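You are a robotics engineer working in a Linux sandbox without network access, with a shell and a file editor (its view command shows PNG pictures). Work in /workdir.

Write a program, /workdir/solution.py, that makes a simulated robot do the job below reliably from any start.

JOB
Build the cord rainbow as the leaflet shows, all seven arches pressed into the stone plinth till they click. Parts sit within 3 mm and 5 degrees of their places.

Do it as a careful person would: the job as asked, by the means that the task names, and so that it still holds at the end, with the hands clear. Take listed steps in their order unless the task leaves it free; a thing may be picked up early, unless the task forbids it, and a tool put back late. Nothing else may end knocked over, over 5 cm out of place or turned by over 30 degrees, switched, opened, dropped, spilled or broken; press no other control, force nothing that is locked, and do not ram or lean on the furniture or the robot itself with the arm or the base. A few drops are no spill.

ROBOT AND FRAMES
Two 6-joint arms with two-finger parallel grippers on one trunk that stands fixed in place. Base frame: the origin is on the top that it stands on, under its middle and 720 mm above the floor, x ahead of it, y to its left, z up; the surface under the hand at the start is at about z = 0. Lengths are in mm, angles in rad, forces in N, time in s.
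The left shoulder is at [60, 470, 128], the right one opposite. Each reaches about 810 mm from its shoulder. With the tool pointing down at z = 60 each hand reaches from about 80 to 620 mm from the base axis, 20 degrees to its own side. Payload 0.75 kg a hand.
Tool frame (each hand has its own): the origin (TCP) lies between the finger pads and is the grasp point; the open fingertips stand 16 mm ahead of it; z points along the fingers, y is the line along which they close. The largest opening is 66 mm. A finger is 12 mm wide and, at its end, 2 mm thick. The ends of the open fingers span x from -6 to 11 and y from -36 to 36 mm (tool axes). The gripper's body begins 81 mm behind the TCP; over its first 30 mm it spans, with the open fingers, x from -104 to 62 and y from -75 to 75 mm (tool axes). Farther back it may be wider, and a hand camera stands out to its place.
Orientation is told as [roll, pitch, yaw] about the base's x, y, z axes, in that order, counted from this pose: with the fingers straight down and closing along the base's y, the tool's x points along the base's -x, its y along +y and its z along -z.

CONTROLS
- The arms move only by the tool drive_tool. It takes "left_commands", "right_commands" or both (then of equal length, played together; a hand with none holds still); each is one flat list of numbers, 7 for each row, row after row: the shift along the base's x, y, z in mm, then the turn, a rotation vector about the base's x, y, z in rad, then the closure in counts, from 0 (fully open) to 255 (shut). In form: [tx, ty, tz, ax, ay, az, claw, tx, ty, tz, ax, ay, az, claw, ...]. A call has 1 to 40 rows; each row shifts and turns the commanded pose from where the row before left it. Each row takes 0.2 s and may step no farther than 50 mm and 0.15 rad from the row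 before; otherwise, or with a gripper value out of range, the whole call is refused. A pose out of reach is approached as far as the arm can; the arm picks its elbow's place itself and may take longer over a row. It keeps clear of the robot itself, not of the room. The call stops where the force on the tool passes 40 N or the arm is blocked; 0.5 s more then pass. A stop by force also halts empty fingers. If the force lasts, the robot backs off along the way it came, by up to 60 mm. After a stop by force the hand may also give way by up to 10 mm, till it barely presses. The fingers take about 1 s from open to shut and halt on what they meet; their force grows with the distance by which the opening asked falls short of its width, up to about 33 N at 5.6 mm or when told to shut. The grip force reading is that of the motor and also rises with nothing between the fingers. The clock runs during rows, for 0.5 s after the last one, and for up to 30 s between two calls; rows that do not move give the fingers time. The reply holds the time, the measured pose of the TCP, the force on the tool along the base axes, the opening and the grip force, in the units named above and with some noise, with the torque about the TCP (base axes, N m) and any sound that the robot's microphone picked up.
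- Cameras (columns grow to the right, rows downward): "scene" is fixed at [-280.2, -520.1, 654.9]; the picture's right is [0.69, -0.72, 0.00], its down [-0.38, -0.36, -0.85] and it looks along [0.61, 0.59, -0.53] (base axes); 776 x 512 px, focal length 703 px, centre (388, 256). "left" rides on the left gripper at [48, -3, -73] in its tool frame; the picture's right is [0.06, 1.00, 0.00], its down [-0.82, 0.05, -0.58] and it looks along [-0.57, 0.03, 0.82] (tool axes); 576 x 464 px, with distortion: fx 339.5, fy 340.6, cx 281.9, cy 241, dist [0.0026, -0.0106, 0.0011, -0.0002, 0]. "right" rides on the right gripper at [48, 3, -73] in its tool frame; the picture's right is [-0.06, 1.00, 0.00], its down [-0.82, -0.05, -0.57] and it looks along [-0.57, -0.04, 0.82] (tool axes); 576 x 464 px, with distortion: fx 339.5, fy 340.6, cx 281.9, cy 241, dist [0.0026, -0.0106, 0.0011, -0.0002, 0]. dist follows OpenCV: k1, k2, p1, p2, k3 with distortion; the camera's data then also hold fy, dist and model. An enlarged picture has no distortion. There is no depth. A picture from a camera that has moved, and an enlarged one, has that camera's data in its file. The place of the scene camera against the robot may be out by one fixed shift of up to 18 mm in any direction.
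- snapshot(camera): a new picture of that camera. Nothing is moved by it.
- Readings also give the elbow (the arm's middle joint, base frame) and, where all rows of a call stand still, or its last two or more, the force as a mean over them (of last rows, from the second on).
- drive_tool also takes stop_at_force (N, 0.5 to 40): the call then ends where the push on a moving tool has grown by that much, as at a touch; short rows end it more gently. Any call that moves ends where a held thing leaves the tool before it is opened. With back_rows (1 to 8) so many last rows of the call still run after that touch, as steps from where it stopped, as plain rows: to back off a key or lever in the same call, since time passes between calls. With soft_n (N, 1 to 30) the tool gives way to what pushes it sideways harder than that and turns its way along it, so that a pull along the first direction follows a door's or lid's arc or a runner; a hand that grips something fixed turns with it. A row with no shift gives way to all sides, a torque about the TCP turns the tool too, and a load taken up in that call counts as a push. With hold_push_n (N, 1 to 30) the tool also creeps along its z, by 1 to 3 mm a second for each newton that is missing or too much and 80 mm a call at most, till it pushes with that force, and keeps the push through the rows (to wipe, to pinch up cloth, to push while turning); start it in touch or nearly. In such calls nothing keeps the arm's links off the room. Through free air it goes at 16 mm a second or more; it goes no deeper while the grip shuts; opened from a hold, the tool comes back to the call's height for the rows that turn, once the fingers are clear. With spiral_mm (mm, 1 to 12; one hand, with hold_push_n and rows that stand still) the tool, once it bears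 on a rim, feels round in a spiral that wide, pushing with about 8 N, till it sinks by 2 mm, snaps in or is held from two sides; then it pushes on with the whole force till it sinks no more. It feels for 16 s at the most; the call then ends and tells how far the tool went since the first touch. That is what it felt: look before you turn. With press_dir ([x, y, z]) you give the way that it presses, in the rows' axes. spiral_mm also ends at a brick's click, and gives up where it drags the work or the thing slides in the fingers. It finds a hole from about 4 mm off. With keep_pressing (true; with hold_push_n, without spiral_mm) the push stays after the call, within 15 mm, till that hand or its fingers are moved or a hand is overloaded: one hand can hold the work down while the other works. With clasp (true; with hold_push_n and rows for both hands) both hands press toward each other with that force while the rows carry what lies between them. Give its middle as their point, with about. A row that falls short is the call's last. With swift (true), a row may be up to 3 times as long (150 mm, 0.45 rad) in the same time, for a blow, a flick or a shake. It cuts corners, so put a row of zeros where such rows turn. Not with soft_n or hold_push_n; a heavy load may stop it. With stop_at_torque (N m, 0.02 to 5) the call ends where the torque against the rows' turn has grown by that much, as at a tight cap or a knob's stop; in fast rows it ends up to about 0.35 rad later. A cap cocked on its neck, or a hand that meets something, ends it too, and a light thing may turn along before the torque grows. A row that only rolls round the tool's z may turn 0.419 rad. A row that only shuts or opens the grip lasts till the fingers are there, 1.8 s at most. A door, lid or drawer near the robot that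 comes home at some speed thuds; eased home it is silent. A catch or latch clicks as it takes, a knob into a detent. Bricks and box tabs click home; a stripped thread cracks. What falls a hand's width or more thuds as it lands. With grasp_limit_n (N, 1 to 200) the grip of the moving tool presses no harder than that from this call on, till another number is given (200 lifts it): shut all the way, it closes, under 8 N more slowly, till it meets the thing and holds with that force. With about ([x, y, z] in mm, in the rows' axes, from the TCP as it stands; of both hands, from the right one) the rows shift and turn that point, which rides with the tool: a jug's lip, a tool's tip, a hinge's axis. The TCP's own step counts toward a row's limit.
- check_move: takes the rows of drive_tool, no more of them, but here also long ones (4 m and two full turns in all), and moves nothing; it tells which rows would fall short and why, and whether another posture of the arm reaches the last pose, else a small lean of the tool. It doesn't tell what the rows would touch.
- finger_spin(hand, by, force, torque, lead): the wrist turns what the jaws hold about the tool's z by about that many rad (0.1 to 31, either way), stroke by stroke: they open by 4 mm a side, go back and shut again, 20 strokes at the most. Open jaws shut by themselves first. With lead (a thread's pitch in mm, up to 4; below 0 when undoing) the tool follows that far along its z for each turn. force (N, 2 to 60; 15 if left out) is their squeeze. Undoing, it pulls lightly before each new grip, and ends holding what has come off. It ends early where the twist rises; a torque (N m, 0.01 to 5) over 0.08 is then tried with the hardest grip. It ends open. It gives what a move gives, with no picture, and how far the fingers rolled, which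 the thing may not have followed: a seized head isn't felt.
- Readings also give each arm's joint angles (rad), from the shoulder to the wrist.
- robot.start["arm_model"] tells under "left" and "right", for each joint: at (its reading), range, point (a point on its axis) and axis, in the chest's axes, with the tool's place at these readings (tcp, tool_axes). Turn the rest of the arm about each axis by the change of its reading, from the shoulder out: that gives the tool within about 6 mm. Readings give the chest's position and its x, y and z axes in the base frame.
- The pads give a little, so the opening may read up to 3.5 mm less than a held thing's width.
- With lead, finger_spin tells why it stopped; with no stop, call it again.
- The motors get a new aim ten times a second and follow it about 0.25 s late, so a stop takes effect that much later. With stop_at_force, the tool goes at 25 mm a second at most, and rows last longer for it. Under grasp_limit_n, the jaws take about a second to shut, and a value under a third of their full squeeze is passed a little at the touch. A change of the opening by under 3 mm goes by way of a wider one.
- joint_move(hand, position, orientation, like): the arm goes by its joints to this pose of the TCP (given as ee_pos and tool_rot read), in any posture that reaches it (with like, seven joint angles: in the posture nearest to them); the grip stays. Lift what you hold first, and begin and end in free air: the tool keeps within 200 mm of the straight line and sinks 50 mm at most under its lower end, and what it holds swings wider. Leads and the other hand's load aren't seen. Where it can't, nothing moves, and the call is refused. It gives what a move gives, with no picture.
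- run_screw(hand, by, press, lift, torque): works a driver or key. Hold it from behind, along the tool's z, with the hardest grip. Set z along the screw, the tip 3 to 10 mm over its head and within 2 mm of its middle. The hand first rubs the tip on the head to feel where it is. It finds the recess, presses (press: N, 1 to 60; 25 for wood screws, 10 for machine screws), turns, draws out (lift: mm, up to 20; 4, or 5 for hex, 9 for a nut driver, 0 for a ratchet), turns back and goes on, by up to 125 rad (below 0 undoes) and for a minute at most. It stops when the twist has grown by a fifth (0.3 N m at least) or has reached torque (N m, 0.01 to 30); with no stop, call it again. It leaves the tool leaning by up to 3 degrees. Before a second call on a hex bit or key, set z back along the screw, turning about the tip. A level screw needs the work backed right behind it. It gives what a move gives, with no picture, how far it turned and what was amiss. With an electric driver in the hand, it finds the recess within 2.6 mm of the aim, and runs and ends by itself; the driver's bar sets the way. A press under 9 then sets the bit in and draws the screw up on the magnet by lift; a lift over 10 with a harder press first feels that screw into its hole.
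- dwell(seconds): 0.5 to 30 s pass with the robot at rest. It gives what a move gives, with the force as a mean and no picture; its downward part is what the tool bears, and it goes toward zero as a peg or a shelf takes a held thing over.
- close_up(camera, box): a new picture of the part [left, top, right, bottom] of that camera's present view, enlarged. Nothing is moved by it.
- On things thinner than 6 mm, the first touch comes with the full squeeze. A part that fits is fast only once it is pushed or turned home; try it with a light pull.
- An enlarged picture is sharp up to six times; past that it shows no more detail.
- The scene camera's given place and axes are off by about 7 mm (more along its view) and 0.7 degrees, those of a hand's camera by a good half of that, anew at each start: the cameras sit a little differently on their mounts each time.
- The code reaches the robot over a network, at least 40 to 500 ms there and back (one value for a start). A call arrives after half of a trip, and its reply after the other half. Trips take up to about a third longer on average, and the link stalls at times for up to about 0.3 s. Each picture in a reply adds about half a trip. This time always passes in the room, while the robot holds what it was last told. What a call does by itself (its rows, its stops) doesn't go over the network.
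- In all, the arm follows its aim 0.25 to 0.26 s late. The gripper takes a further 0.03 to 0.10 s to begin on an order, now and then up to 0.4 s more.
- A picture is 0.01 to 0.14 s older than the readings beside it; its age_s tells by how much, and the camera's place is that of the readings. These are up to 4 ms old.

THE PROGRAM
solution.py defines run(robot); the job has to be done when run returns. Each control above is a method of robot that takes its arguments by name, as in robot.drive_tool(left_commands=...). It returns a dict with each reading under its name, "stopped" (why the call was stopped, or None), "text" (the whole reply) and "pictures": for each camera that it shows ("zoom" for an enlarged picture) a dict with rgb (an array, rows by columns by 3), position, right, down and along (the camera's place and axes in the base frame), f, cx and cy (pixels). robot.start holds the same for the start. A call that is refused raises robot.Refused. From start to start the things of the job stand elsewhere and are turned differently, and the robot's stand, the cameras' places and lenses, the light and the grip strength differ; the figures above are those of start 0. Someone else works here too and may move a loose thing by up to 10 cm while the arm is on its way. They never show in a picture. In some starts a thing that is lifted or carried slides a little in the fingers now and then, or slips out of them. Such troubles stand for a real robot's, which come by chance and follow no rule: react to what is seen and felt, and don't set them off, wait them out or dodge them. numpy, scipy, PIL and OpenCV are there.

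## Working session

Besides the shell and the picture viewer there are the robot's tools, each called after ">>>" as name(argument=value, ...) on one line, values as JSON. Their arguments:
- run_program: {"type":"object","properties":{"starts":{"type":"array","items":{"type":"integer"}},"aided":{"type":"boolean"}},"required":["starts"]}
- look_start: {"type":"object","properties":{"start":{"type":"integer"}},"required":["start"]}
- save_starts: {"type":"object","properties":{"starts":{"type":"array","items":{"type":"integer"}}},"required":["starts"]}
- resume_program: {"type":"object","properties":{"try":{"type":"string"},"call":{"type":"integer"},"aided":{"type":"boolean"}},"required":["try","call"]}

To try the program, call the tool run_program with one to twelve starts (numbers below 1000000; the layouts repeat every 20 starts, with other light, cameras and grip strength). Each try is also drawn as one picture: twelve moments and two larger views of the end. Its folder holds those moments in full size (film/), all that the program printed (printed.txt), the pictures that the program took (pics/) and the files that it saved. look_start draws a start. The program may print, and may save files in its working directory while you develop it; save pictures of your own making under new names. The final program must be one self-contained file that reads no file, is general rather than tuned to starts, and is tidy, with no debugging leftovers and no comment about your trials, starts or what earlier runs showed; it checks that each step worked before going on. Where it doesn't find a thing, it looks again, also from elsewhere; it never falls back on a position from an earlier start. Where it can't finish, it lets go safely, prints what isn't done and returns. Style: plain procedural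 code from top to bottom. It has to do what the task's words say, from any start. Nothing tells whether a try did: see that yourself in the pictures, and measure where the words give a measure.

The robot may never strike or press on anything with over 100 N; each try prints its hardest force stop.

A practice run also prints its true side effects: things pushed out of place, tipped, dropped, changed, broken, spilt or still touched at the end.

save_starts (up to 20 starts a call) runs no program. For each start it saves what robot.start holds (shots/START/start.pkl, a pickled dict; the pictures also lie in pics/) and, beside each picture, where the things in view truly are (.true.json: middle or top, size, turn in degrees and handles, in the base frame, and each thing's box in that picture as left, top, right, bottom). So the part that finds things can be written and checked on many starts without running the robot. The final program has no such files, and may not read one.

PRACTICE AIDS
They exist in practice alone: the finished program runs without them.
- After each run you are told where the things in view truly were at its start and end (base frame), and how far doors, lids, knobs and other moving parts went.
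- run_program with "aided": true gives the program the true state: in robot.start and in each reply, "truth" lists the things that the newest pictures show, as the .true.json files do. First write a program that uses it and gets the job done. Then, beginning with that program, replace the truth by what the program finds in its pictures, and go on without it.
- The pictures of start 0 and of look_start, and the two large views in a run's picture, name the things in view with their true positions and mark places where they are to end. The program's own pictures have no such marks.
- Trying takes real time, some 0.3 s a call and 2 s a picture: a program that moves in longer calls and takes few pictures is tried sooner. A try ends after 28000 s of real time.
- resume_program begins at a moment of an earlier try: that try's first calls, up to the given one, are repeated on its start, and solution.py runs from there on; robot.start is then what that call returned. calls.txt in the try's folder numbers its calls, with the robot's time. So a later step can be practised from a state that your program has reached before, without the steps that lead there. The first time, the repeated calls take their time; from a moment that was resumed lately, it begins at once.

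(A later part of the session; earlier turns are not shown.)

```bash
cd /workdir/s; cat a_geom.py
```

```text
"""Builds the cord rainbow: seven arches, smallest first, from their racks into the stone plinth.

The arms' readings are some millimetres and degrees off, so one Kalman filter holds the errors of
both arms and their cameras together with the poses of the plinth and of the arch being worked on.
It is fed with the edges of the plinth and the middle lines of the cords. One hand carries an
arch while the camera of the other hand measures it against the holes.
Lengths are in mm, angles in rad, poses are 4 x 4 matrices in the base frame.
"""
import re
from types import SimpleNamespace

import cv2
import numpy as np
from scipy.ndimage import gaussian_filter1d, map_coordinates, uniform_filter1d
from scipy.spatial import cKDTree
from scipy.spatial.distance import cdist
from scipy.spatial.transform import Rotation

# ---------------------------------------------------------------- the kit

NAMES = ('purple', 'blue', 'teal', 'green', 'yellow', 'orange', 'red')  # the leaflet's order
# hue and its tolerance in degrees, least saturation
COLOURS = ((284, 42, .28), (218, 19, .38), (177, 20, .38), (105, 32, .25),
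           (43, 10, .58), (23.5, 9, .58), (1, 12, .52))
STONE = np.array([1.04, 1., .92])   # the plinth's colour in white light
RADII = 20. + 14 * np.arange(7)     # of the arches' middle lines
HEIGHTS = RADII + 30                # of an arch's crown over the ends of its ferrules
HOLES = np.r_[-RADII[::-1], RADII]  # along the plinth
CORD, FERRULE, PIN, HOLE = 6., 7., 15., 3.1
PLINTH_HALF, PLINTH_TOP, RACK_TOP = (125., 36.), 34., 22.
SLOT_HALF = (120., 22.)             # the piece of a rack that one arch stands on

# ---------------------------------------------------------------- the robot

HANDS = ('left', 'right')
OTHER = {'left': 'right', 'right': 'left'}
DOWN = np.diag([-1., 1., -1., 1.])
UPPER_ARM, FOREARM, HAND, FINGERTIP = (59.55, 0., 300.), 300., 200., 16.
JOINT_RANGE = np.array([[-2.4, -1.6, .5, -2.2, .3, -2.9], [2.4, 1.1, 2.9, 2.2, 2.1, 2.9]])
JOINT_STOPS = np.array([[-3., -1.8, .28, -3., .05, -3.04], [3., 1.21, 3.09, 3., 2.19, 3.04]])
LEVERS = np.array([500., 500., 400., 200., 250., 120.])  # mm that the hand moves per rad
# a joint's command minus its reading as it turns down and up, and what the shoulder's load adds
PLAY = np.array([[-2, -27, -15, -3.5, -4.5, -4], [3, .5, 1.5, 4.5, 4, 4]]) / 1000
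LOAD_PLAY = np.array([[0, -26, 0, 0, 0, 0], [0, -7, 0, 0, 0, 0]]) / 1000

# ---------------------------------------------------------------- the filter's state

# for each arm: 6 joint offsets, 3 sags, 3 shifts of its foot, 3 of its gripper, 6 for its camera
ARM = {'left': slice(0, 21), 'right': slice(21, 42)}
PLINTH, ARCH, SHAKE = slice(42, 48), slice(48, 54), slice(54, 60)
ARM_DOUBT = ([.015, .02, .02, .035, .04, .04] + [.006] * 3 + [2.5] * 3 + [.8] * 3
             + [2.5, 2.5, 5.5] + [.007] * 3)
STANDING = np.array([1, 1, .01, .0001, .0001, .02])  # how a thing on the table can be off, per mm

w = SimpleNamespace()  # all that is known of the robot and the room


class Trouble(Exception):
    """A step did not work."""


# ---------------------------------------------------------------- poses (all take stacks too)

def pose(rotation, position):
    rotation, position = np.asarray(rotation, float), np.asarray(position, float)
    T = np.zeros(np.broadcast_shapes(rotation.shape[:-2], position.shape[:-1]) + (4, 4))
    T[..., :3, :3], T[..., :3, 3], T[..., 3, 3] = rotation, position, 1
    return T


def vector(*parts):
    return np.stack(np.broadcast_arrays(*parts), -1).astype(float)


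def shift(x=0, y=0, z=0):
    return pose(np.eye(3), vector(x, y, z))


def turn(axis, angle):
    i, j = {'x': (1, 2), 'y': (2, 0), 'z': (0, 1)}[axis]
    T = shift(np.zeros(np.shape(angle)))
    T[..., i, i] = T[..., j, j] = np.cos(angle)
    T[..., j, i], T[..., i, j] = np.sin(angle), -np.sin(angle)
    return T


def nudge(d):
    """The pose given by a shift and a rotation vector."""
    rotation = Rotation.from_rotvec(d[..., 3:].reshape(-1, 3)).as_matrix()
    return pose(rotation.reshape(d.shape[:-1] + (3, 3)), d[..., :3])


def difference(A, B):
    """The shift and the rotation vector, in base axes, that lead from pose A to pose B."""
    return np.r_[B[:3, 3] - A[:3, 3], Rotation.from_matrix(B[:3, :3] @ A[:3, :3].T).as_rotvec()]


def inverse(T):
    back = np.swapaxes(T[..., :3, :3], -1, -2)
    return pose(back, -(back @ T[..., :3, 3:])[..., 0])


def place(T, points):
    return points @ np.swapaxes(T[..., :3, :3], -1, -2) + T[..., None, :3, 3]


def length(v):
    return np.linalg.norm(v, axis=-1)


def unit(v):
    return v / np.maximum(length(v), 1e-9)[..., None]


def grid(*ranges):
    return [g.ravel() for g in np.meshgrid(*ranges)]


# ---------------------------------------------------------------- kinematics

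def links(hand, q):
    """The poses of upper arm, forearm and tool."""
    upper = shift(*w.shoulder[hand]) @ turn('z', q[..., 0]) @ turn('y', q[..., 1])
    fore = upper @ shift(*UPPER_ARM) @ turn('y', q[..., 2])
    wrist = turn('z', q[..., 3]) @ turn('y', q[..., 4]) @ turn('z', q[..., 5])
    return upper, fore, fore @ shift(z=FOREARM) @ wrist @ shift(z=HAND)


def joints(hand, T):
    """The joint angles for a pose of the tool; out of reach, the elbow comes out straight."""
    d = T[..., :3, 3] - HAND * T[..., :3, 2] - w.shoulder[hand]
    upper, span = length(UPPER_ARM), length(d)
    waist = np.arctan2(d[..., 1], d[..., 0])
    slope = np.arctan2(length(d[..., :2]), d[..., 2])
    near, far = (np.arccos(np.clip((a * a + span ** 2 - b * b) / (2 * a * span), -1, 1))
                 for a, b in ((upper, FOREARM), (FOREARM, upper)))
    shoulder = slope - near - np.arctan2(UPPER_ARM[0], UPPER_ARM[2])
    M = turn('y', -slope - far) @ turn('z', -waist) @ T
    return vector(waist, shoulder, slope + far - shoulder, np.arctan2(M[..., 1, 2], M[..., 0, 2]),
                  np.arccos(np.clip(M[..., 2, 2], -1, 1)), np.arctan2(M[..., 2, 1], -M[..., 2, 0]))


def room_in_joints(q):
    return np.minimum(q - JOINT_RANGE[0], JOINT_RANGE[1] - q).min(-1)


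def loads(q):
    """How much more than usual the arm's weight pulls on shoulder, elbow and wrist."""
    fore = np.sin(q[1] + q[2])
    hand_out = fore * np.cos(q[4]) + np.cos(q[1] + q[2]) * np.sin(q[4]) * np.cos(q[3])
    return np.sin(q[1] + .2) + fore + .3 * hand_out - 1, fore + .3 * hand_out - 1, hand_out


def joint_errors(hand, q, x):
    """What the true joint angles have more than the readings q."""
    errors = x[..., ARM[hand]]
    return errors[..., :6] + (errors[..., 6:9] * loads(q)) @ np.eye(6)[[1, 2, 4]]


def tool_pose(hand, q=None, x=None):
    """Where the tool truly is at the readings q."""
    q, x = w.q[hand] if q is None else q, w.x if x is None else x
    foot, gripper = (pose(np.eye(3), x[..., ARM[hand]][..., i:i + 3]) for i in (9, 12))
    return foot @ links(hand, q + joint_errors(hand, q, x))[2] @ gripper


def true_joints(hand):
    return joints(hand, tool_pose(hand))


def readings_for(hand, T):
    """The readings at which the tool truly has the pose T."""
    errors = w.x[ARM[hand]]
    q = joints(hand, shift(*-errors[9:12]) @ T @ shift(*-errors[12:15]))
    return q - joint_errors(hand, q - errors[:6], w.x)


def camera_pose(picture, x=None):
    x, name = w.x if x is None else x, picture['camera']
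    return tool_pose(name, picture['q'], x) @ w.mount[name] @ nudge(x[..., ARM[name]][..., 15:])


def plinth_pose(x=None):
    """Its origin is the middle of its top, x runs along the holes."""
    return w.plinth @ nudge((w.x if x is None else x)[..., PLINTH])


def arch_pose(x=None):
    """Its origin is the crown of the middle line, x runs across the span, z away from the pins."""
    x = w.x if x is None else x
    carrier = tool_pose(w.holder, x=x) if w.holder else np.eye(4)
    return carrier @ w.arch @ nudge(x[..., ARCH])


def seat_pose(k, x=None):
    return plinth_pose(x) @ shift(z=HEIGHTS[k])


# ---------------------------------------------------------------- shapes, as rows of x, y, z, radius

def arch_line(k, step, short=0.):
    """Points and directions of an arch's middle line, up to `short` of its ferrules' ends."""
    half = RADII[k] * (np.pi / 2 - 1) + HEIGHTS[k] - short
    s = np.linspace(-half, half, 2 * int(half / step) + 1)
    a = np.clip(s / RADII[k], -np.pi / 2, np.pi / 2)
    points = vector(RADII[k] * np.sin(a), 0, RADII[k] * (np.cos(a) - 1 + abs(a)) - abs(s))
    return points, vector(np.cos(a), 0, -np.sin(a))


def pin_tips(k):
    return vector([-RADII[k], RADII[k]], 0, -HEIGHTS[k] - PIN)


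def plinth_edges():
    """Points and directions of the top's outline and of the empty holes' rims, and which are rims."""
    (long, wide), t, s = PLINTH_HALF, np.linspace(-.94, .94, 30), np.linspace(-.85, .85, 10)
    points, directions = [], []
    for side in (-1, 1):
        points += [vector(t * long, side * wide, 0), vector(side * long, s * wide, 0)]
        directions += [vector(0 * t - side, 0, 0), vector(0, 0 * s + side, 0)]
    hole, a = grid(HOLES[abs(HOLES) > RADII[0] + 14 * w.seated - 7], np.arange(8) * np.pi / 4)
    points.append(vector(hole + HOLE * np.cos(a), HOLE * np.sin(a), 0))
    directions.append(vector(-np.sin(a), np.cos(a), 0))
    points = np.vstack(points)
    return points, np.vstack(directions), np.arange(len(points)) >= len(points) - len(a)


def finger_edges(width):
    """Points and directions of the fingertips' outline, as their own camera sees it."""
    starts = np.array([(12, 8, 1), (8.8, 0, 16), (-1.1, 0, 16)]) + (0, width / 2, 0)
    ends = np.array([(8.8, 2, 16), (-1.1, 0, 16), (-3.6, 0, 1)]) + (0, width / 2, 0)
    points = (starts + np.linspace(.2, .85, 8)[:, None, None] * (ends - starts)).reshape(-1, 3)
    directions = np.tile(unit(ends - starts), (8, 1))
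    return np.vstack([points, points * (1, -1, 1)]), np.vstack([directions, directions * (-1, 1, -1)])


def balls_at(T, balls):
    centres = place(T, balls[:, :3])
    return np.concatenate([centres, np.broadcast_to(balls[:, 3:], centres.shape[:-1] + (1,))], -1)


def arch_balls(k):
    line = arch_line(k, 7, 3)[0]
    return np.vstack([np.c_[line, np.full(len(line), CORD)], np.c_[pin_tips(k) + (0, 0, 3), (3, 3)]])


def gripper_balls(width):
    up, across, side = grid((1, 6, 12, 19, 27, 36, 47, 60, 74, 87), (-1, 0, 1), (-1, 1))
    radius = 1 + .205 * np.minimum(up, 63)
    half = np.minimum(6 + .3 * up, 25) - radius
    fingers = vector(across * half, side * (width / 2 + radius), FINGERTIP - up, radius)
    x, y = grid((-12, 12), np.linspace(-63, 63, 8))
    body = [(0, 0, -125, 32), (0, 0, -165, 32), (0, 0, -200, 40), (52, 0, -80, 12),
            (-50, 0, -125, 20), (-82, 12, -120, 27), (-82, -12, -120, 27)]
    return np.vstack([fingers, vector(x, y, -94, 14), body])


def arm_balls(hand, q, width, load=()):
    """The arm at the true joint angles q; load are the balls of what it holds, in the tool's frame."""
    upper, fore, tool = links(hand, q)
    return np.concatenate([
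        balls_at(tool, np.vstack([gripper_balls(width), np.reshape(load, (-1, 4))])),
        balls_at(fore, vector(0, 0, np.linspace(0, 255, 7), 36)),
        balls_at(upper, vector(0, 0, np.linspace(140, 300, 4), 45))], -2)


def held_balls(hand):
    if w.holder != hand:
        return np.zeros((0, 4))
    return balls_at(w.arch @ nudge(w.x[ARCH]), arch_balls(w.k))


def present_balls(hand):
    return arm_balls(hand, true_joints(hand), w.width[hand])


def standing_balls(skip=None):
    """The arches that are in no hand, and the trunk."""
    poses = {**w.loose, **{k: seat_pose(k) for k in range(w.seated)}}
    z = np.arange(30, 500, 50)
    trunk = vector(-.3 * np.maximum(z - 80, 0), 0, z, 55)
    return np.vstack([trunk] + [balls_at(T, arch_balls(k)) for k, T in poses.items() if k != skip])


def plinth_balls():
    if w.plinth is None:
        return np.zeros((0, 4))
    x, y = grid(np.linspace(-112, 112, 11), (-23, 0, 23))
    return balls_at(plinth_pose(), vector(x, y, -15, 18))


def over_ground(balls):
    """For each stack of balls, its least distance from the table, the racks and the plinth."""
    distance = balls[..., 2]
    for top, half in [(plinth_pose(), PLINTH_HALF)] + [(T, SLOT_HALF) for T in w.slots.values()]:
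        points = place(inverse(top), balls[..., :3])
        beyond = np.concatenate([abs(points[..., :2]) - half, points[..., 2:]], -1)
        distance = np.minimum(distance, length(np.maximum(beyond, 0)) + np.minimum(beyond.max(-1), 0))
    return (distance - balls[..., 3]).min(-1)


def hidden(eye, points, balls, behind_too=False):
    """Which points a ball covers, seen from the eye."""
    centres, rays = balls[:, :3] - eye, points - eye
    along = unit(rays) @ centres.T
    covers = (centres ** 2).sum(1) - along ** 2 < balls[:, 3] ** 2
    in_front = behind_too | (along < length(rays)[:, None])
    return (covers & in_front & (along > 15)).any(1)
```

```bash
cd /workdir/s; cat e_task.py
```

```text
# ---------------------------------------------------------------- finding the things

TABLE_SPOTS = [(260, 300), (280, -190), (300, 430), (280, -60), (180, 210), (280, -300), (380, 250),
               (380, -150), (380, 50), (180, 50)]


def patch(x, y, z=PLINTH_TOP, half=110):
    return vector(*grid((x - half, x, x + half), (y - half, y, y + half)), z)


def plinth_points():
    return place(plinth_pose(), vector(*grid(np.linspace(-125, 125, 7), (-36, 0, 36)), 0))


def holes_in(picture):
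    eye = camera_pose(picture)[:3, 3]
    distance = 1.2 * eye[2] if w.plinth is None else length(eye - plinth_pose()[:3, 3])
    return find_holes(picture, 2 * HOLE * picture['f'] / distance)


def spot_plinth(picture):
    """Looks for the plinth anywhere in the picture: by its holes, or by the arches in it."""
    before = w.plinth, w.x.copy(), w.cov.copy()
    if w.seated:
        k, holes = w.seated - 1, None
        T, share = search_standing([picture], k, PLINTH_TOP)
        if share[0] < .5:
            return False
        w.plinth = T @ shift(z=-HEIGHTS[k])
        forget(PLINTH, 3 * STANDING)
    else:
        holes = holes_in(picture)
        if holes is None:
            return False
        along, middle = np.polyfit(holes[0], on_level(picture, holes[1], PLINTH_TOP), 1)
        w.plinth = shift(*middle) @ turn('z', np.arctan2(along[1], along[0]))
        forget(PLINTH, 25 * STANDING)
    if before[0] is not None and w.plinth[:3, 0] @ before[0][:3, 0] < 0:
        w.plinth = w.plinth @ turn('z', np.pi)
    if track(picture, plinth_parts(), holes):
        w.plinth, w.x, w.cov = before
        return False
    return True


def plinth_parts():
    return ['plinth', w.seated - 1] if w.seated else ['plinth']


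def find_plinth(hands):
    spots = [(270, 90), (280, -40), (290, 230), (400, 30), (180, 100), (300, -180), (300, 350)]
    if w.plinth is not None:
        spots = [plinth_pose()[:2, 3]] * 2 + spots
    eyes = []
    for x, y in spots:
        for hand in sorted(hands, key=lambda hand: abs(y - w.shoulder[hand][1])):
            try:
                look_from(hand, patch(x, y), (340, 450), (.7, 1.4), unlike=eyes[-1:])
            except Trouble:
                continue
            picture = take(hand)
            eyes.append(camera_pose(picture)[:3, 3])
            if spot_plinth(picture):
                return
    raise Trouble('the plinth is not to be found')


def calibrate(hand):
    """Learns the errors of an arm and its camera from views of the plinth and of its own fingers."""
    park(OTHER[hand])
    eyes, pictures = [], []
    for _ in range(9):
        look_from(hand, plinth_points(), (270, 420), (.55, 1.4), unlike=eyes[-3:], roll=.9)
        picture = take(hand)
        eyes.append(camera_pose(picture)[:3, 3])
        if not track(picture, ['plinth'], holes_in(picture)) or spot_plinth(picture):
            pictures.append(picture)
        else:
            find_plinth([hand])
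        if len(pictures) >= 4:
            fingers = dict(pictures[-1], rgb=np.mean([p['rgb'] for p in pictures], 0))  # all else is blurred
            if not track(fingers, ['fingers']):
                w.balance[hand] = STONE / np.median(np.vstack([stone_colours(p) for p in pictures]), 0)
                return pictures
    raise Trouble(f'the {hand} camera could not be calibrated')


def spot_arches(pictures, wanted, enough):
    """Notes those of the wanted arches that the pictures show upright in a rack; returns the rest."""
    missing = []
    for k in wanted:
        T, shares = search_standing(pictures, k, RACK_TOP)
        if shares.max() > .7 and shares[shares > .3].sum() > enough:
            w.loose[k], w.slots[k] = T, T @ shift(z=-HEIGHTS[k])
        else:
            missing.append(k)
    return missing


def look_at_table(x, y, pictures):
    """A picture of that spot, from another side than the last ones."""
    eyes = [camera_pose(picture)[:3, 3] for picture in pictures[-3:]]
    hands = sorted(HANDS, key=lambda hand: abs(y - w.shoulder[hand][1]))
    hand = hands[len(pictures) // 2 % 2] if abs(y) < 150 else hands[0]
    park(OTHER[hand])
    look_from(hand, patch(x, y, 40), (300, 430), (.75, 1.4), unlike=eyes)
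    return take(hand)


def find_arches(wanted, pictures):
    """Finds these arches in their racks."""
    wanted = spot_arches(pictures, wanted, 1.4)
    for x, y in 2 * TABLE_SPOTS:
        if wanted:
            pictures = pictures[-9:] + [look_at_table(x, y, pictures)]
            wanted = spot_arches(pictures, wanted, 1.4)
    if wanted:
        raise Trouble('not to be found: ' + ', '.join(NAMES[k] for k in wanted))


def locate(pictures, k):
    """Finds arch k anew in these pictures, in any pose. Returns whether that worked."""
    T, shares = search_anyhow(pictures, k)
    if np.sort(shares)[-3:].mean() < .55:
        return False
    w.arch = inverse(tool_pose(w.holder)) @ T if w.holder else T
    forget(ARCH, [3, 3, 3] + [4 / HEIGHTS[k]] * 3)
    return sum(not track(picture, ['arch']) for picture in pictures) >= 2


def search_table(k):
    """Finds arch k in any pose, beginning where it was lost, and notes what else has been moved."""
    spots = sorted(TABLE_SPOTS, key=lambda spot: length(spot - w.lost))
    for x, y in [w.lost, w.lost] + spots:
        pictures = []
        for _ in range(4):
            pictures.append(look_at_table(x, y, pictures))
        spot_arches(pictures, range(k + 1, 7), 1.4)
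        if locate(pictures, k):
            w.loose[k] = arch_pose()
            return
    raise Trouble(f'the {NAMES[k]} arch is not to be found')


def find_held(k):
    """Shows the held arch to the other hand, which finds out how it sits in the fingers now."""
    hand, pictures = OTHER[w.holder], []
    park(hand)
    go(w.holder, joints(w.holder, shift(240, .15 * w.shoulder[w.holder][1], 290) @ DOWN))
    for _ in range(4):
        eyes = [camera_pose(picture)[:3, 3] for picture in pictures]
        look_from(hand, arch_points(k, arch_pose()), (280, 430), (-.2, 1.3), eyes, arch_pose())
        pictures.append(take(hand))
    before = w.arch @ nudge(w.x[ARCH])
    if not locate(pictures, k) or length(cord_between_fingers(k, w.arch @ nudge(w.x[ARCH]))) > 15:
        w.arch = before
        forget(ARCH, [3, 1.5, 3, .08, .05, .03])
        raise Trouble(f'the held {NAMES[k]} arch could not be made out')


# ---------------------------------------------------------------- taking an arch

def arch_points(k, T):
    return place(T, arch_line(k, HEIGHTS[k] / 7)[0])


def cord_between_fingers(k, held):
    """The way from the middle of the pads to the cord, for the arch at `held` in the tool's frame."""
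    line = place(held, arch_line(k, 1)[0]) - (TIP_MIDDLE, 0, FINGERTIP - 6)
    return line[length(line).argmin()]


def lose(k, what):
    w.lost = w.loose.pop(k)[:2, 3]
    raise Trouble(f'the {NAMES[k]} arch {what}')


def measure_arch(picture):
    """Measures the arch being worked on, also if it is somewhat off. Returns whether that worked."""
    if not track(picture, ['arch']):
        return True
    if not w.holder:
        return False
    spread = np.array([8, 1, 5, .15, .25, .04])
    T, share = best_match([picture], w.k, np.repeat(arch_pose()[None], 25, 0), spread)
    if share[0] < .4:
        return False
    w.arch = inverse(tool_pose(w.holder)) @ T
    forget(ARCH, [3, 1.5, 3, .08, .05, .03])
    return not track(picture, ['arch'])


def choose_grasp(k, hands):
    """By the crown if that has room, else by a side."""
    cost, hand, grip = plan_grasp(k, w.loose[k], {hand: crown_grips(hand, k) for hand in hands})
    if cost > HAND_OVER_COST:
        by_side = plan_grasp(k, w.loose[k], dict.fromkeys(hands, side_grips(k)))
        if by_side[0] + HAND_OVER_COST < cost:
            cost, hand, grip = by_side
    if hand is None:
        raise Trouble(f'no hand can take the {NAMES[k]} arch as it lies')
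    return hand, grip


def grasp(hand, grip):
    """Closes the hand on the arch, measuring it on the way. Returns whether the hand holds it."""
    open_to(hand, PICK_WIDTH)
    above = clear_of(hand, arch_pose() @ grip, -(arch_pose() @ grip)[:3, 2], 40)
    go(hand, joints(hand, above))
    settle(hand, above, 2.5, 3)
    for back, tolerance in ((18, 1.5), (0, 1.2)):
        if track(take(hand), ['near arch']):
            break
        settle(hand, arch_pose() @ grip @ shift(z=-back), tolerance)
    else:
        open_to(hand, 0)
        if holds(hand):
            return True
        open_to(hand, PICK_WIDTH)
    straight(hand, above)
    return False


def take_hold(hand, k):
    """From now on the arch rides with this hand, its cord midway between the fingers."""
    held = inverse(tool_pose(hand)) @ arch_pose()
    held[1, 3] -= cord_between_fingers(k, held)[1]
    w.holder, w.arch = hand, held @ turn('z', np.pi * seating_strain(hand, k, inverse(held)).argmin())
    forget(ARCH, [1.5, 1, 1.5, .04, .03, .02])


def back_off(hand):
    straight(hand, clear_of(hand, tool_pose(hand), -tool_pose(hand)[:3, 2], 35), learn=False)


def pick(k):
    """Takes arch k from wherever it is and lifts it clear."""
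    if k not in w.loose:
        search_table(k)
    hand = choose_grasp(k, HANDS)[0]
    upright = abs(w.loose[k][2, 2]) > .97
    park(OTHER[hand])
    w.arch, eyes = w.loose[k], []
    forget(ARCH, [3, 3, .5, .02, .005, .06] if upright else [2, 2, 2, .03, .03, .03])
    for _ in range(2):
        look_from(hand, arch_points(k, w.arch), (220, 340), (.7, 1.2), eyes, w.arch)
        eyes.append(tool_pose(hand)[:3, 3])
        if not track(take(hand), ['arch']):
            break
    else:
        lose(k, 'is not where it was')
    w.loose[k] = arch_pose()
    grip = choose_grasp(k, [hand])[1]
    w.tried.append((w.loose[k] @ grip)[:3, 3])
    if not grasp(hand, grip):
        lose(k, 'was missed')
    w.tried = []
    take_hold(hand, k)
    del w.loose[k]
    way = way_out(hand, k)
    straight(hand, shift(*(PIN + 5) * way) @ tool_pose(hand), 4, learn=False)
    straight(hand, clear_of(hand, tool_pose(hand), way, 12 if upright else 80))
    if not upright:
        find_held(k)


def fit_to_seat(k):
    """Whether the hand has the arch by its crown, in a way that lets it be seated."""
    grip = inverse(w.arch @ nudge(w.x[ARCH]))
    return length(grip[:3, 3]) < 25 and grip[2, 2] < -.6 and np.isfinite(seating_strain(w.holder, k, grip)[0, 0])


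def hand_over(k):
    """The other hand takes the arch: by its crown if that hand reaches the seat, else by a side."""
    giver, taker = w.holder, OTHER[w.holder]
    plan = plan_hand_over(*crown_grips(taker, k)) or plan_hand_over(*side_grips(k))
    if not plan:
        raise Trouble(f'the {NAMES[k]} arch cannot be handed over')
    posture, grip = plan
    park(taker)
    go(giver, posture)
    loosen(ARCH, [1, 1, 1, .04, .04, .04])
    eyes = []
    while len(eyes) < 2:
        look_from(taker, arch_points(k, arch_pose()), (200, 340), (-.2, 1.3), eyes, arch_pose())
        eyes.append(tool_pose(taker)[:3, 3])
        if not measure_arch(take(taker)):
            raise Trouble(f'the held {NAMES[k]} arch could not be measured')
    if not grasp(taker, grip):
        raise Trouble(f'the {taker} hand missed the {NAMES[k]} arch')
    take_hold(taker, k)
    open_to(giver, PICK_WIDTH)
    straight(giver, tool_pose(giver) @ shift(z=-50), learn=False)
    park(giver)


# ---------------------------------------------------------------- seating an arch

def over_seat(k, height):
    """The tool's pose that has the held arch this high above its seat."""
    return shift(z=height) @ seat_pose(k) @ inverse(w.arch @ nudge(w.x[ARCH]))


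def pins_off(k):
    """How far the worse pin is beside its hole, and the heights of both over the plinth."""
    tips = place(inverse(plinth_pose()) @ arch_pose(), pin_tips(k))
    return length((tips - pin_tips(k))[:, :2]).max(), tips[:, 2]


def pins_are_in(k, depth):
    off, heights = pins_off(k)
    return off < 2.5 and heights.max() < -depth


def watch(hand, k, unlike=()):
    """Sends the free hand to where it sees the plinth and the arch over it."""
    points = [plinth_points()[::2]] + [arch_points(k, shift(z=z) @ seat_pose(k)) for z in (PIN, HOVER[k])]
    coming = [arm_balls(hand, joints(hand, over_seat(k, z)), 12) for z in (0, HOVER[k])]
    look_from(OTHER[hand], np.vstack(points), (300, 480), (.4, .9), unlike, plinth_pose(), np.vstack(coming))


def check_plinth(hand):
    picture = take(hand)
    if track(picture, plinth_parts()) and not spot_plinth(picture):
        find_plinth([hand])


def check_held(hand, k):
    """Measures the held arch against the plinth. Returns whether both were as they were thought to be."""
    loosen(ARCH, [.3] * 3 + [.004] * 3)
    picture = take(OTHER[hand], np.vstack([plinth_points(), arch_points(k, arch_pose())]))
    if not track(picture, plinth_parts() + ['arch']):
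        return True
    if track(picture, plinth_parts()):
        check_plinth(OTHER[hand])
    else:
        measure_arch(picture)
    return False


def measure_held(hand, k):
    """Measures the held arch from two sides, and from the hand that holds it."""
    agreeing = 0
    for _ in range(6):
        agreeing = agreeing + 1 if check_held(hand, k) else 0
        if agreeing == 2:
            track(take(hand), ['near arch'])
            return
        watch(hand, k, [tool_pose(OTHER[hand])[:3, 3]])
    raise Trouble(f'the held {NAMES[k]} arch could not be measured')


def lower_pins(hand, k):
    """Steers the pins into their holes from just above. Returns whether both went in."""
    for number in range(10):
        off, heights = pins_off(k)
        if heights.min() < 3.5 and off < .6 + .06 * number:
            break
        straight(hand, over_seat(k, PIN + max(heights.mean() - 3, min(heights.mean(), 2))), 2)
    for depth in (3, 6):
        straight(hand, over_seat(k, PIN - depth), 1.5, learn=False)
    return pins_are_in(k, 2.5)


def press(hand, seated, clicks):
    """Pushes the tool down past the pose `seated`, harder each time. Returns whether the count of
    arches clicked in has come up to `clicks`."""
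    for depth in (3, 7):
        straight(hand, shift(z=-depth) @ seated, 3, learn=False)
        if w.clicks >= clicks:
            return True
    return False


def insert(hand, k):
    """Brings the held arch into its holes and presses it down."""
    watch(hand, k)
    check_plinth(OTHER[hand])
    go(hand, joints(hand, over_seat(k, HOVER[k])))
    measure_held(hand, k)
    for _ in range(5):
        if not fit_to_seat(k):
            raise Trouble(f'the {NAMES[k]} arch has turned in the fingers')
        settle(hand, over_seat(k, max(pins_off(k)[1].mean(), 8) + PIN), 2, 3)
        straight(hand, over_seat(k, PIN + 8))
        if check_held(hand, k):
            clicks = w.clicks + 1
            if lower_pins(hand, k):
                if press(hand, over_seat(k, 0), clicks) or check_held(hand, k) and pins_are_in(k, 8):
                    return
            straight(hand, shift(z=PIN + 10) @ tool_pose(hand), 3)
        measure_held(hand, k)
    raise Trouble(f'the pins of the {NAMES[k]} arch did not go in')


def let_go(hand):
    """Opens while still pressing, since the slightest pull undoes the catch."""
    w.loose[w.k], w.holder = arch_pose(), None
    open_to(hand, PICK_WIDTH)
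    back_off(hand)


def height_over_seat(hand, k):
    """How far the higher leg of arch k stands over its seat; infinite if it isn't seen in its holes."""
    points, eyes = np.vstack([plinth_points(), arch_points(k, seat_pose(k))]), []
    for _ in range(3):
        w.arch = seat_pose(k)
        forget(ARCH, [.3, .3, 4, .008, .03, .005])
        if not track(take(hand, points), ['plinth', 'arch']):
            return pins_off(k)[1].max() + PIN
        eyes.append(tool_pose(hand)[:3, 3])
        look_from(hand, points, (280, 450), (.4, .9), eyes, plinth_pose())
        check_plinth(hand)
    return np.inf


def press_home(hand, k):
    """Presses seated arches again till all have clicked. To get at one, the fingers reach down
    on both sides of the larger ones and slide along them with a light grip."""
    grips, costs = crown_grips(hand, k)
    grip = grips[np.argmin(costs + 1000 * abs(grips[:, 1, 2]))]
    above = shift(z=40) @ seat_pose(k) @ grip
    open_to(hand, PICK_WIDTH)
    go(hand, joints(hand, above))
    settle(hand, above, 1.5)
    for inner in range(k, max(k - 5, -1), -1):
        around = seat_pose(k) @ grip @ shift(z=(HEIGHTS[k] - HEIGHTS[inner]) / -grip[2, 2])
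        settle(hand, around, 1)
        open_to(hand, 2 * CORD - 2)
        done = press(hand, around, k + 1)
        open_to(hand, PICK_WIDTH)
        if done:
            break
    back_off(hand)


def check_seated(hand, k):
    """Makes sure of the arch just let go: it stands low, and every arch has clicked in."""
    height = height_over_seat(OTHER[hand], k)
    if height < 5 and w.clicks <= k:
        press_home(hand, k)
        height = height_over_seat(OTHER[hand], k)
    if height > 2:
        lose(k, 'is not in its seat')
    del w.loose[k]
    w.seated = k + 1


# ---------------------------------------------------------------- the job

def survey():
    """Finds the plinth, calibrates both arms on it and finds the arches."""
    park('right')
    find_plinth(HANDS)
    w.plinth = plinth_pose()
    forget(slice(0, 48), np.r_[ARM_DOUBT, ARM_DOUBT, 25 * STANDING])  # one glimpse is not to be built on
    find_arches(range(7), calibrate('left') + calibrate('right'))


def build():
    """Seats the next arch, from wherever it is now."""
    k = w.k = w.seated
    if w.holder:
        find_held(k)
    else:
        pick(k)
    for _ in range(3):
        if not fit_to_seat(k):
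            hand_over(k)
    hand = w.holder
    insert(hand, k)
    let_go(hand)
    check_seated(hand, k)


def free_hands():
    """Opens and draws back each empty hand that a trouble has left close to something."""
    for hand in HANDS:
        if hand != w.holder and clearance(hand, true_joints(hand), obstacles(hand), 0)[0] < MARGIN / 2:
            open_to(hand, PICK_WIDTH)
            back_off(hand)


def keep_at(step, attempts):
    """Does a step; after a trouble, it begins again from the state that this has left."""
    for attempt in range(attempts):
        try:
            if attempt:
                free_hands()
            return step()
        except Trouble as trouble:
            if attempt == attempts - 1:
                raise
            print(f'Going on after a trouble: {trouble}.')


def put_back(hand, k):
    """Lowers a held arch onto the rack that it came from and lets it go there."""
    upright = w.slots[k] @ shift(z=HEIGHTS[k]) @ turn('z', np.array([0, np.pi]))
    tools = upright @ inverse(w.arch @ nudge(w.x[ARCH]))
    tool = tools[strain(hand, tools).argmin()]
    go(hand, joints(hand, clear_of(hand, tool, (0, 0, 1), 35)))
    settle(hand, shift(z=PIN + 4) @ tool, 1)
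    straight(hand, shift(z=PIN - 8) @ tool, 2, learn=False)
    let_go(hand)


def set_up(robot):
    start = robot.start
    w.robot, w.lens, w.random = robot, start['pictures'], np.random.default_rng(1)
    w.shoulder = {hand: np.add(start['arm_model'][hand]['point'][1], start['chest position']) for hand in HANDS}
    w.mount = {hand: inverse(read_pose(start, hand)) @ stated_pose(w.lens[hand]) for hand in HANDS}
    w.q, w.width, w.clicks = {}, {}, 0
    note(start)
    w.aim, w.play, w.claw = dict(w.q), dict.fromkeys(HANDS, np.zeros((2, 6))), dict.fromkeys(HANDS, 0)
    w.balance = dict.fromkeys(HANDS, np.ones(3))
    w.x, w.cov = np.zeros(60), np.diag(np.square(2 * ARM_DOUBT + [1] * 18))
    w.plinth, w.arch, w.holder, w.k, w.seated = None, np.eye(4), None, 0, 0
    w.loose, w.slots, w.lost, w.tried = {}, {}, None, []


def run(robot):
    set_up(robot)
    try:
        for hand in HANDS:
            anchor(hand)
        keep_at(survey, 4)
        for _ in NAMES:
            keep_at(build, 12)
        if w.clicks < len(NAMES):
            print(f'All arches stand in their holes, but only {w.clicks} were heard to click in.')
    except Trouble as trouble:
        print(f'Not done: {trouble}. Not seated: {", ".join(NAMES[w.seated:])}.')
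    for hand in HANDS:
        try:
            if w.holder == hand:
                put_back(hand, w.k)
            park(hand)
        except Trouble as trouble:
            print(f'The {hand} hand stays where it is: {trouble}.')
```

```bash
cd /workdir/s; cat d_move.py
```

```text
# ---------------------------------------------------------------- moving

def read_pose(reply, hand):
    return pose(Rotation.from_euler('xyz', reply[hand + '_tool_rot']).as_matrix(), reply[hand + '_ee_pos']) @ DOWN


def note(reply):
    for hand in HANDS:
        w.q[hand], w.width[hand] = joints(hand, read_pose(reply, hand)), reply[hand + '_width']


def holds(hand):
    return 8 < w.width[hand] < 16


def anchor(hand):
    """Commands the pose that the arm has. At the start and after a stop, its command is not known."""
    w.aim[hand] = np.clip(w.q[hand], *JOINT_STOPS)
    T = links(hand, w.aim[hand])[2] @ DOWN
    note(ask('joint_move', hand=hand, position=T[:3, 3].tolist(), like=np.insert(w.aim[hand], 2, 0).tolist(),
             orientation=Rotation.from_matrix(T[:3, :3]).as_euler('xyz').tolist()))


def drive(hand, aims, still=1):
    """Commands these joint angles, one in each row."""
    aims = np.vstack([w.aim[hand], *(np.clip(aim, *JOINT_STOPS) for aim in aims)])
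    rows, poses = [], links(hand, aims)[2]
    for a, b in zip(poses, poses[1:]):
        step = difference(a, b)
        parts = int(max(length(step[:3]) / 48, length(step[3:]) / .145)) + 1
        rows += [np.r_[step / parts, w.claw[hand]]] * parts
    rows += [np.r_[np.zeros(6), w.claw[hand]]] * still
    w.aim[hand] = aims[-1]
    for first in range(0, len(rows), 40):
        reply = ask('drive_tool', **{hand + '_commands': np.ravel(rows[first:first + 40]).tolist()})
        note(reply)
        ended = reply['stopped'] or ''.join(re.findall('.*out of reach.*', reply['text']))
        if ended:
            anchor(hand)
            anchor(OTHER[hand])
        if w.holder and not holds(w.holder):
            w.lost, w.holder = arch_pose()[:2, 3], None
            raise Trouble(f'the {NAMES[w.k]} arch slipped out')
        if ended:
            raise Trouble(ended)


def follow(hand, path, learn=False):
    """Moves through these readings. Friction holds each joint till its command is some way ahead,
    so that play is added; short free moves teach how wide it is."""
    at, aim, aims, way = w.q[hand], w.aim[hand], [], np.zeros(6)
    for q in path:
        low, high = PLAY + LOAD_PLAY * loads(q)[0] + w.play[hand]
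        moves = abs(q - at) * LEVERS > .35
        way = np.where(moves, np.sign(q - at), way)
        aim, at = np.where(moves, q + np.where(way > 0, high, low), aim), np.where(moves, q, at)
        aims.append(aim)
    drive(hand, aims)
    if learn and travel(at, w.q[hand]) < 12:
        shares = np.where([way < 0, way > 0], .6, .25)  # some of a miss is common to both ways
        w.play[hand] = np.clip(w.play[hand] + shares * (at - w.q[hand]) * abs(way), -.018, .018)


def eased(rows):
    t = np.linspace(0, 1, int(np.ceil(rows)) + 1)[1:]
    return t - np.sin(2 * np.pi * t) / (4 * np.pi)


def go(hand, goal):
    """Travels to the true joint angles `goal`, round whatever is in the way."""
    at, path, speed = true_joints(hand), [], 25 if w.holder == hand else 35
    for q in plan_route(hand, goal):
        poses = links(hand, np.linspace(at, q, 8))[2]
        steps = np.array([difference(a, b) for a, b in zip(poses, poses[1:])])
        rows = 1 + np.maximum(length(steps[:, :3]) / speed, length(steps[:, 3:]) / .1).sum()
        path += [readings_for(hand, T) for T in links(hand, at + np.outer(eased(rows), q - at))[2]]
        at = q
    w.play[hand] = w.play[hand] / 2  # friction differs from place to place
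    follow(hand, path)
    loosen(ARM[hand], [.0005] * 6 + [0] * 15)


def straight(hand, T, speed=8., learn=True):
    """Moves the tool along a line, by about `speed` mm in a row."""
    start = tool_pose(hand)
    step = difference(start, T)
    if room_in_joints(joints(hand, T)) < -.2:
        raise Trouble(f'the {hand} hand does not reach there')
    path = []
    for t in eased(max(length(step[:3]) / speed, length(step[3:]) * 150 / speed, 2)):
        part = nudge(t * step)
        path.append(readings_for(hand, pose(part[:3, :3] @ start[:3, :3], start[:3, 3] + part[:3, 3])))
    follow(hand, path, learn)


def settle(hand, T, tolerance, tries=5):
    """Corrects till the fingertips are within the tolerance of where the pose T has them."""
    for number in range(tries):
        step = difference(tool_pose(hand), T)
        if max(length(step[:3]), 60 * length(step[3:])) < tolerance:
            break
        straight(hand, T)
        if length(tool_pose(hand)[:3, 3] - T[:3, 3]) > (7 if number else 12):
            raise Trouble(f'the {hand} hand is blocked')


def open_to(hand, width):
    claw = int(np.clip(255 - 3.82 * width, 0, 255))
    if claw != w.claw[hand]:
        rows = 2 + abs(claw - w.claw[hand]) // 50
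        w.claw[hand] = claw
        drive(hand, [], rows)


def park(hand):
    goal = joints(hand, shift(250, .92 * w.shoulder[hand][1], 330) @ DOWN)
    if travel(goal, true_joints(hand)) > 60:
        go(hand, goal)


def look_from(hand, points, *view, **options):
    open_to(hand, 66)
    go(hand, plan_view(hand, points, *view, **options))
```

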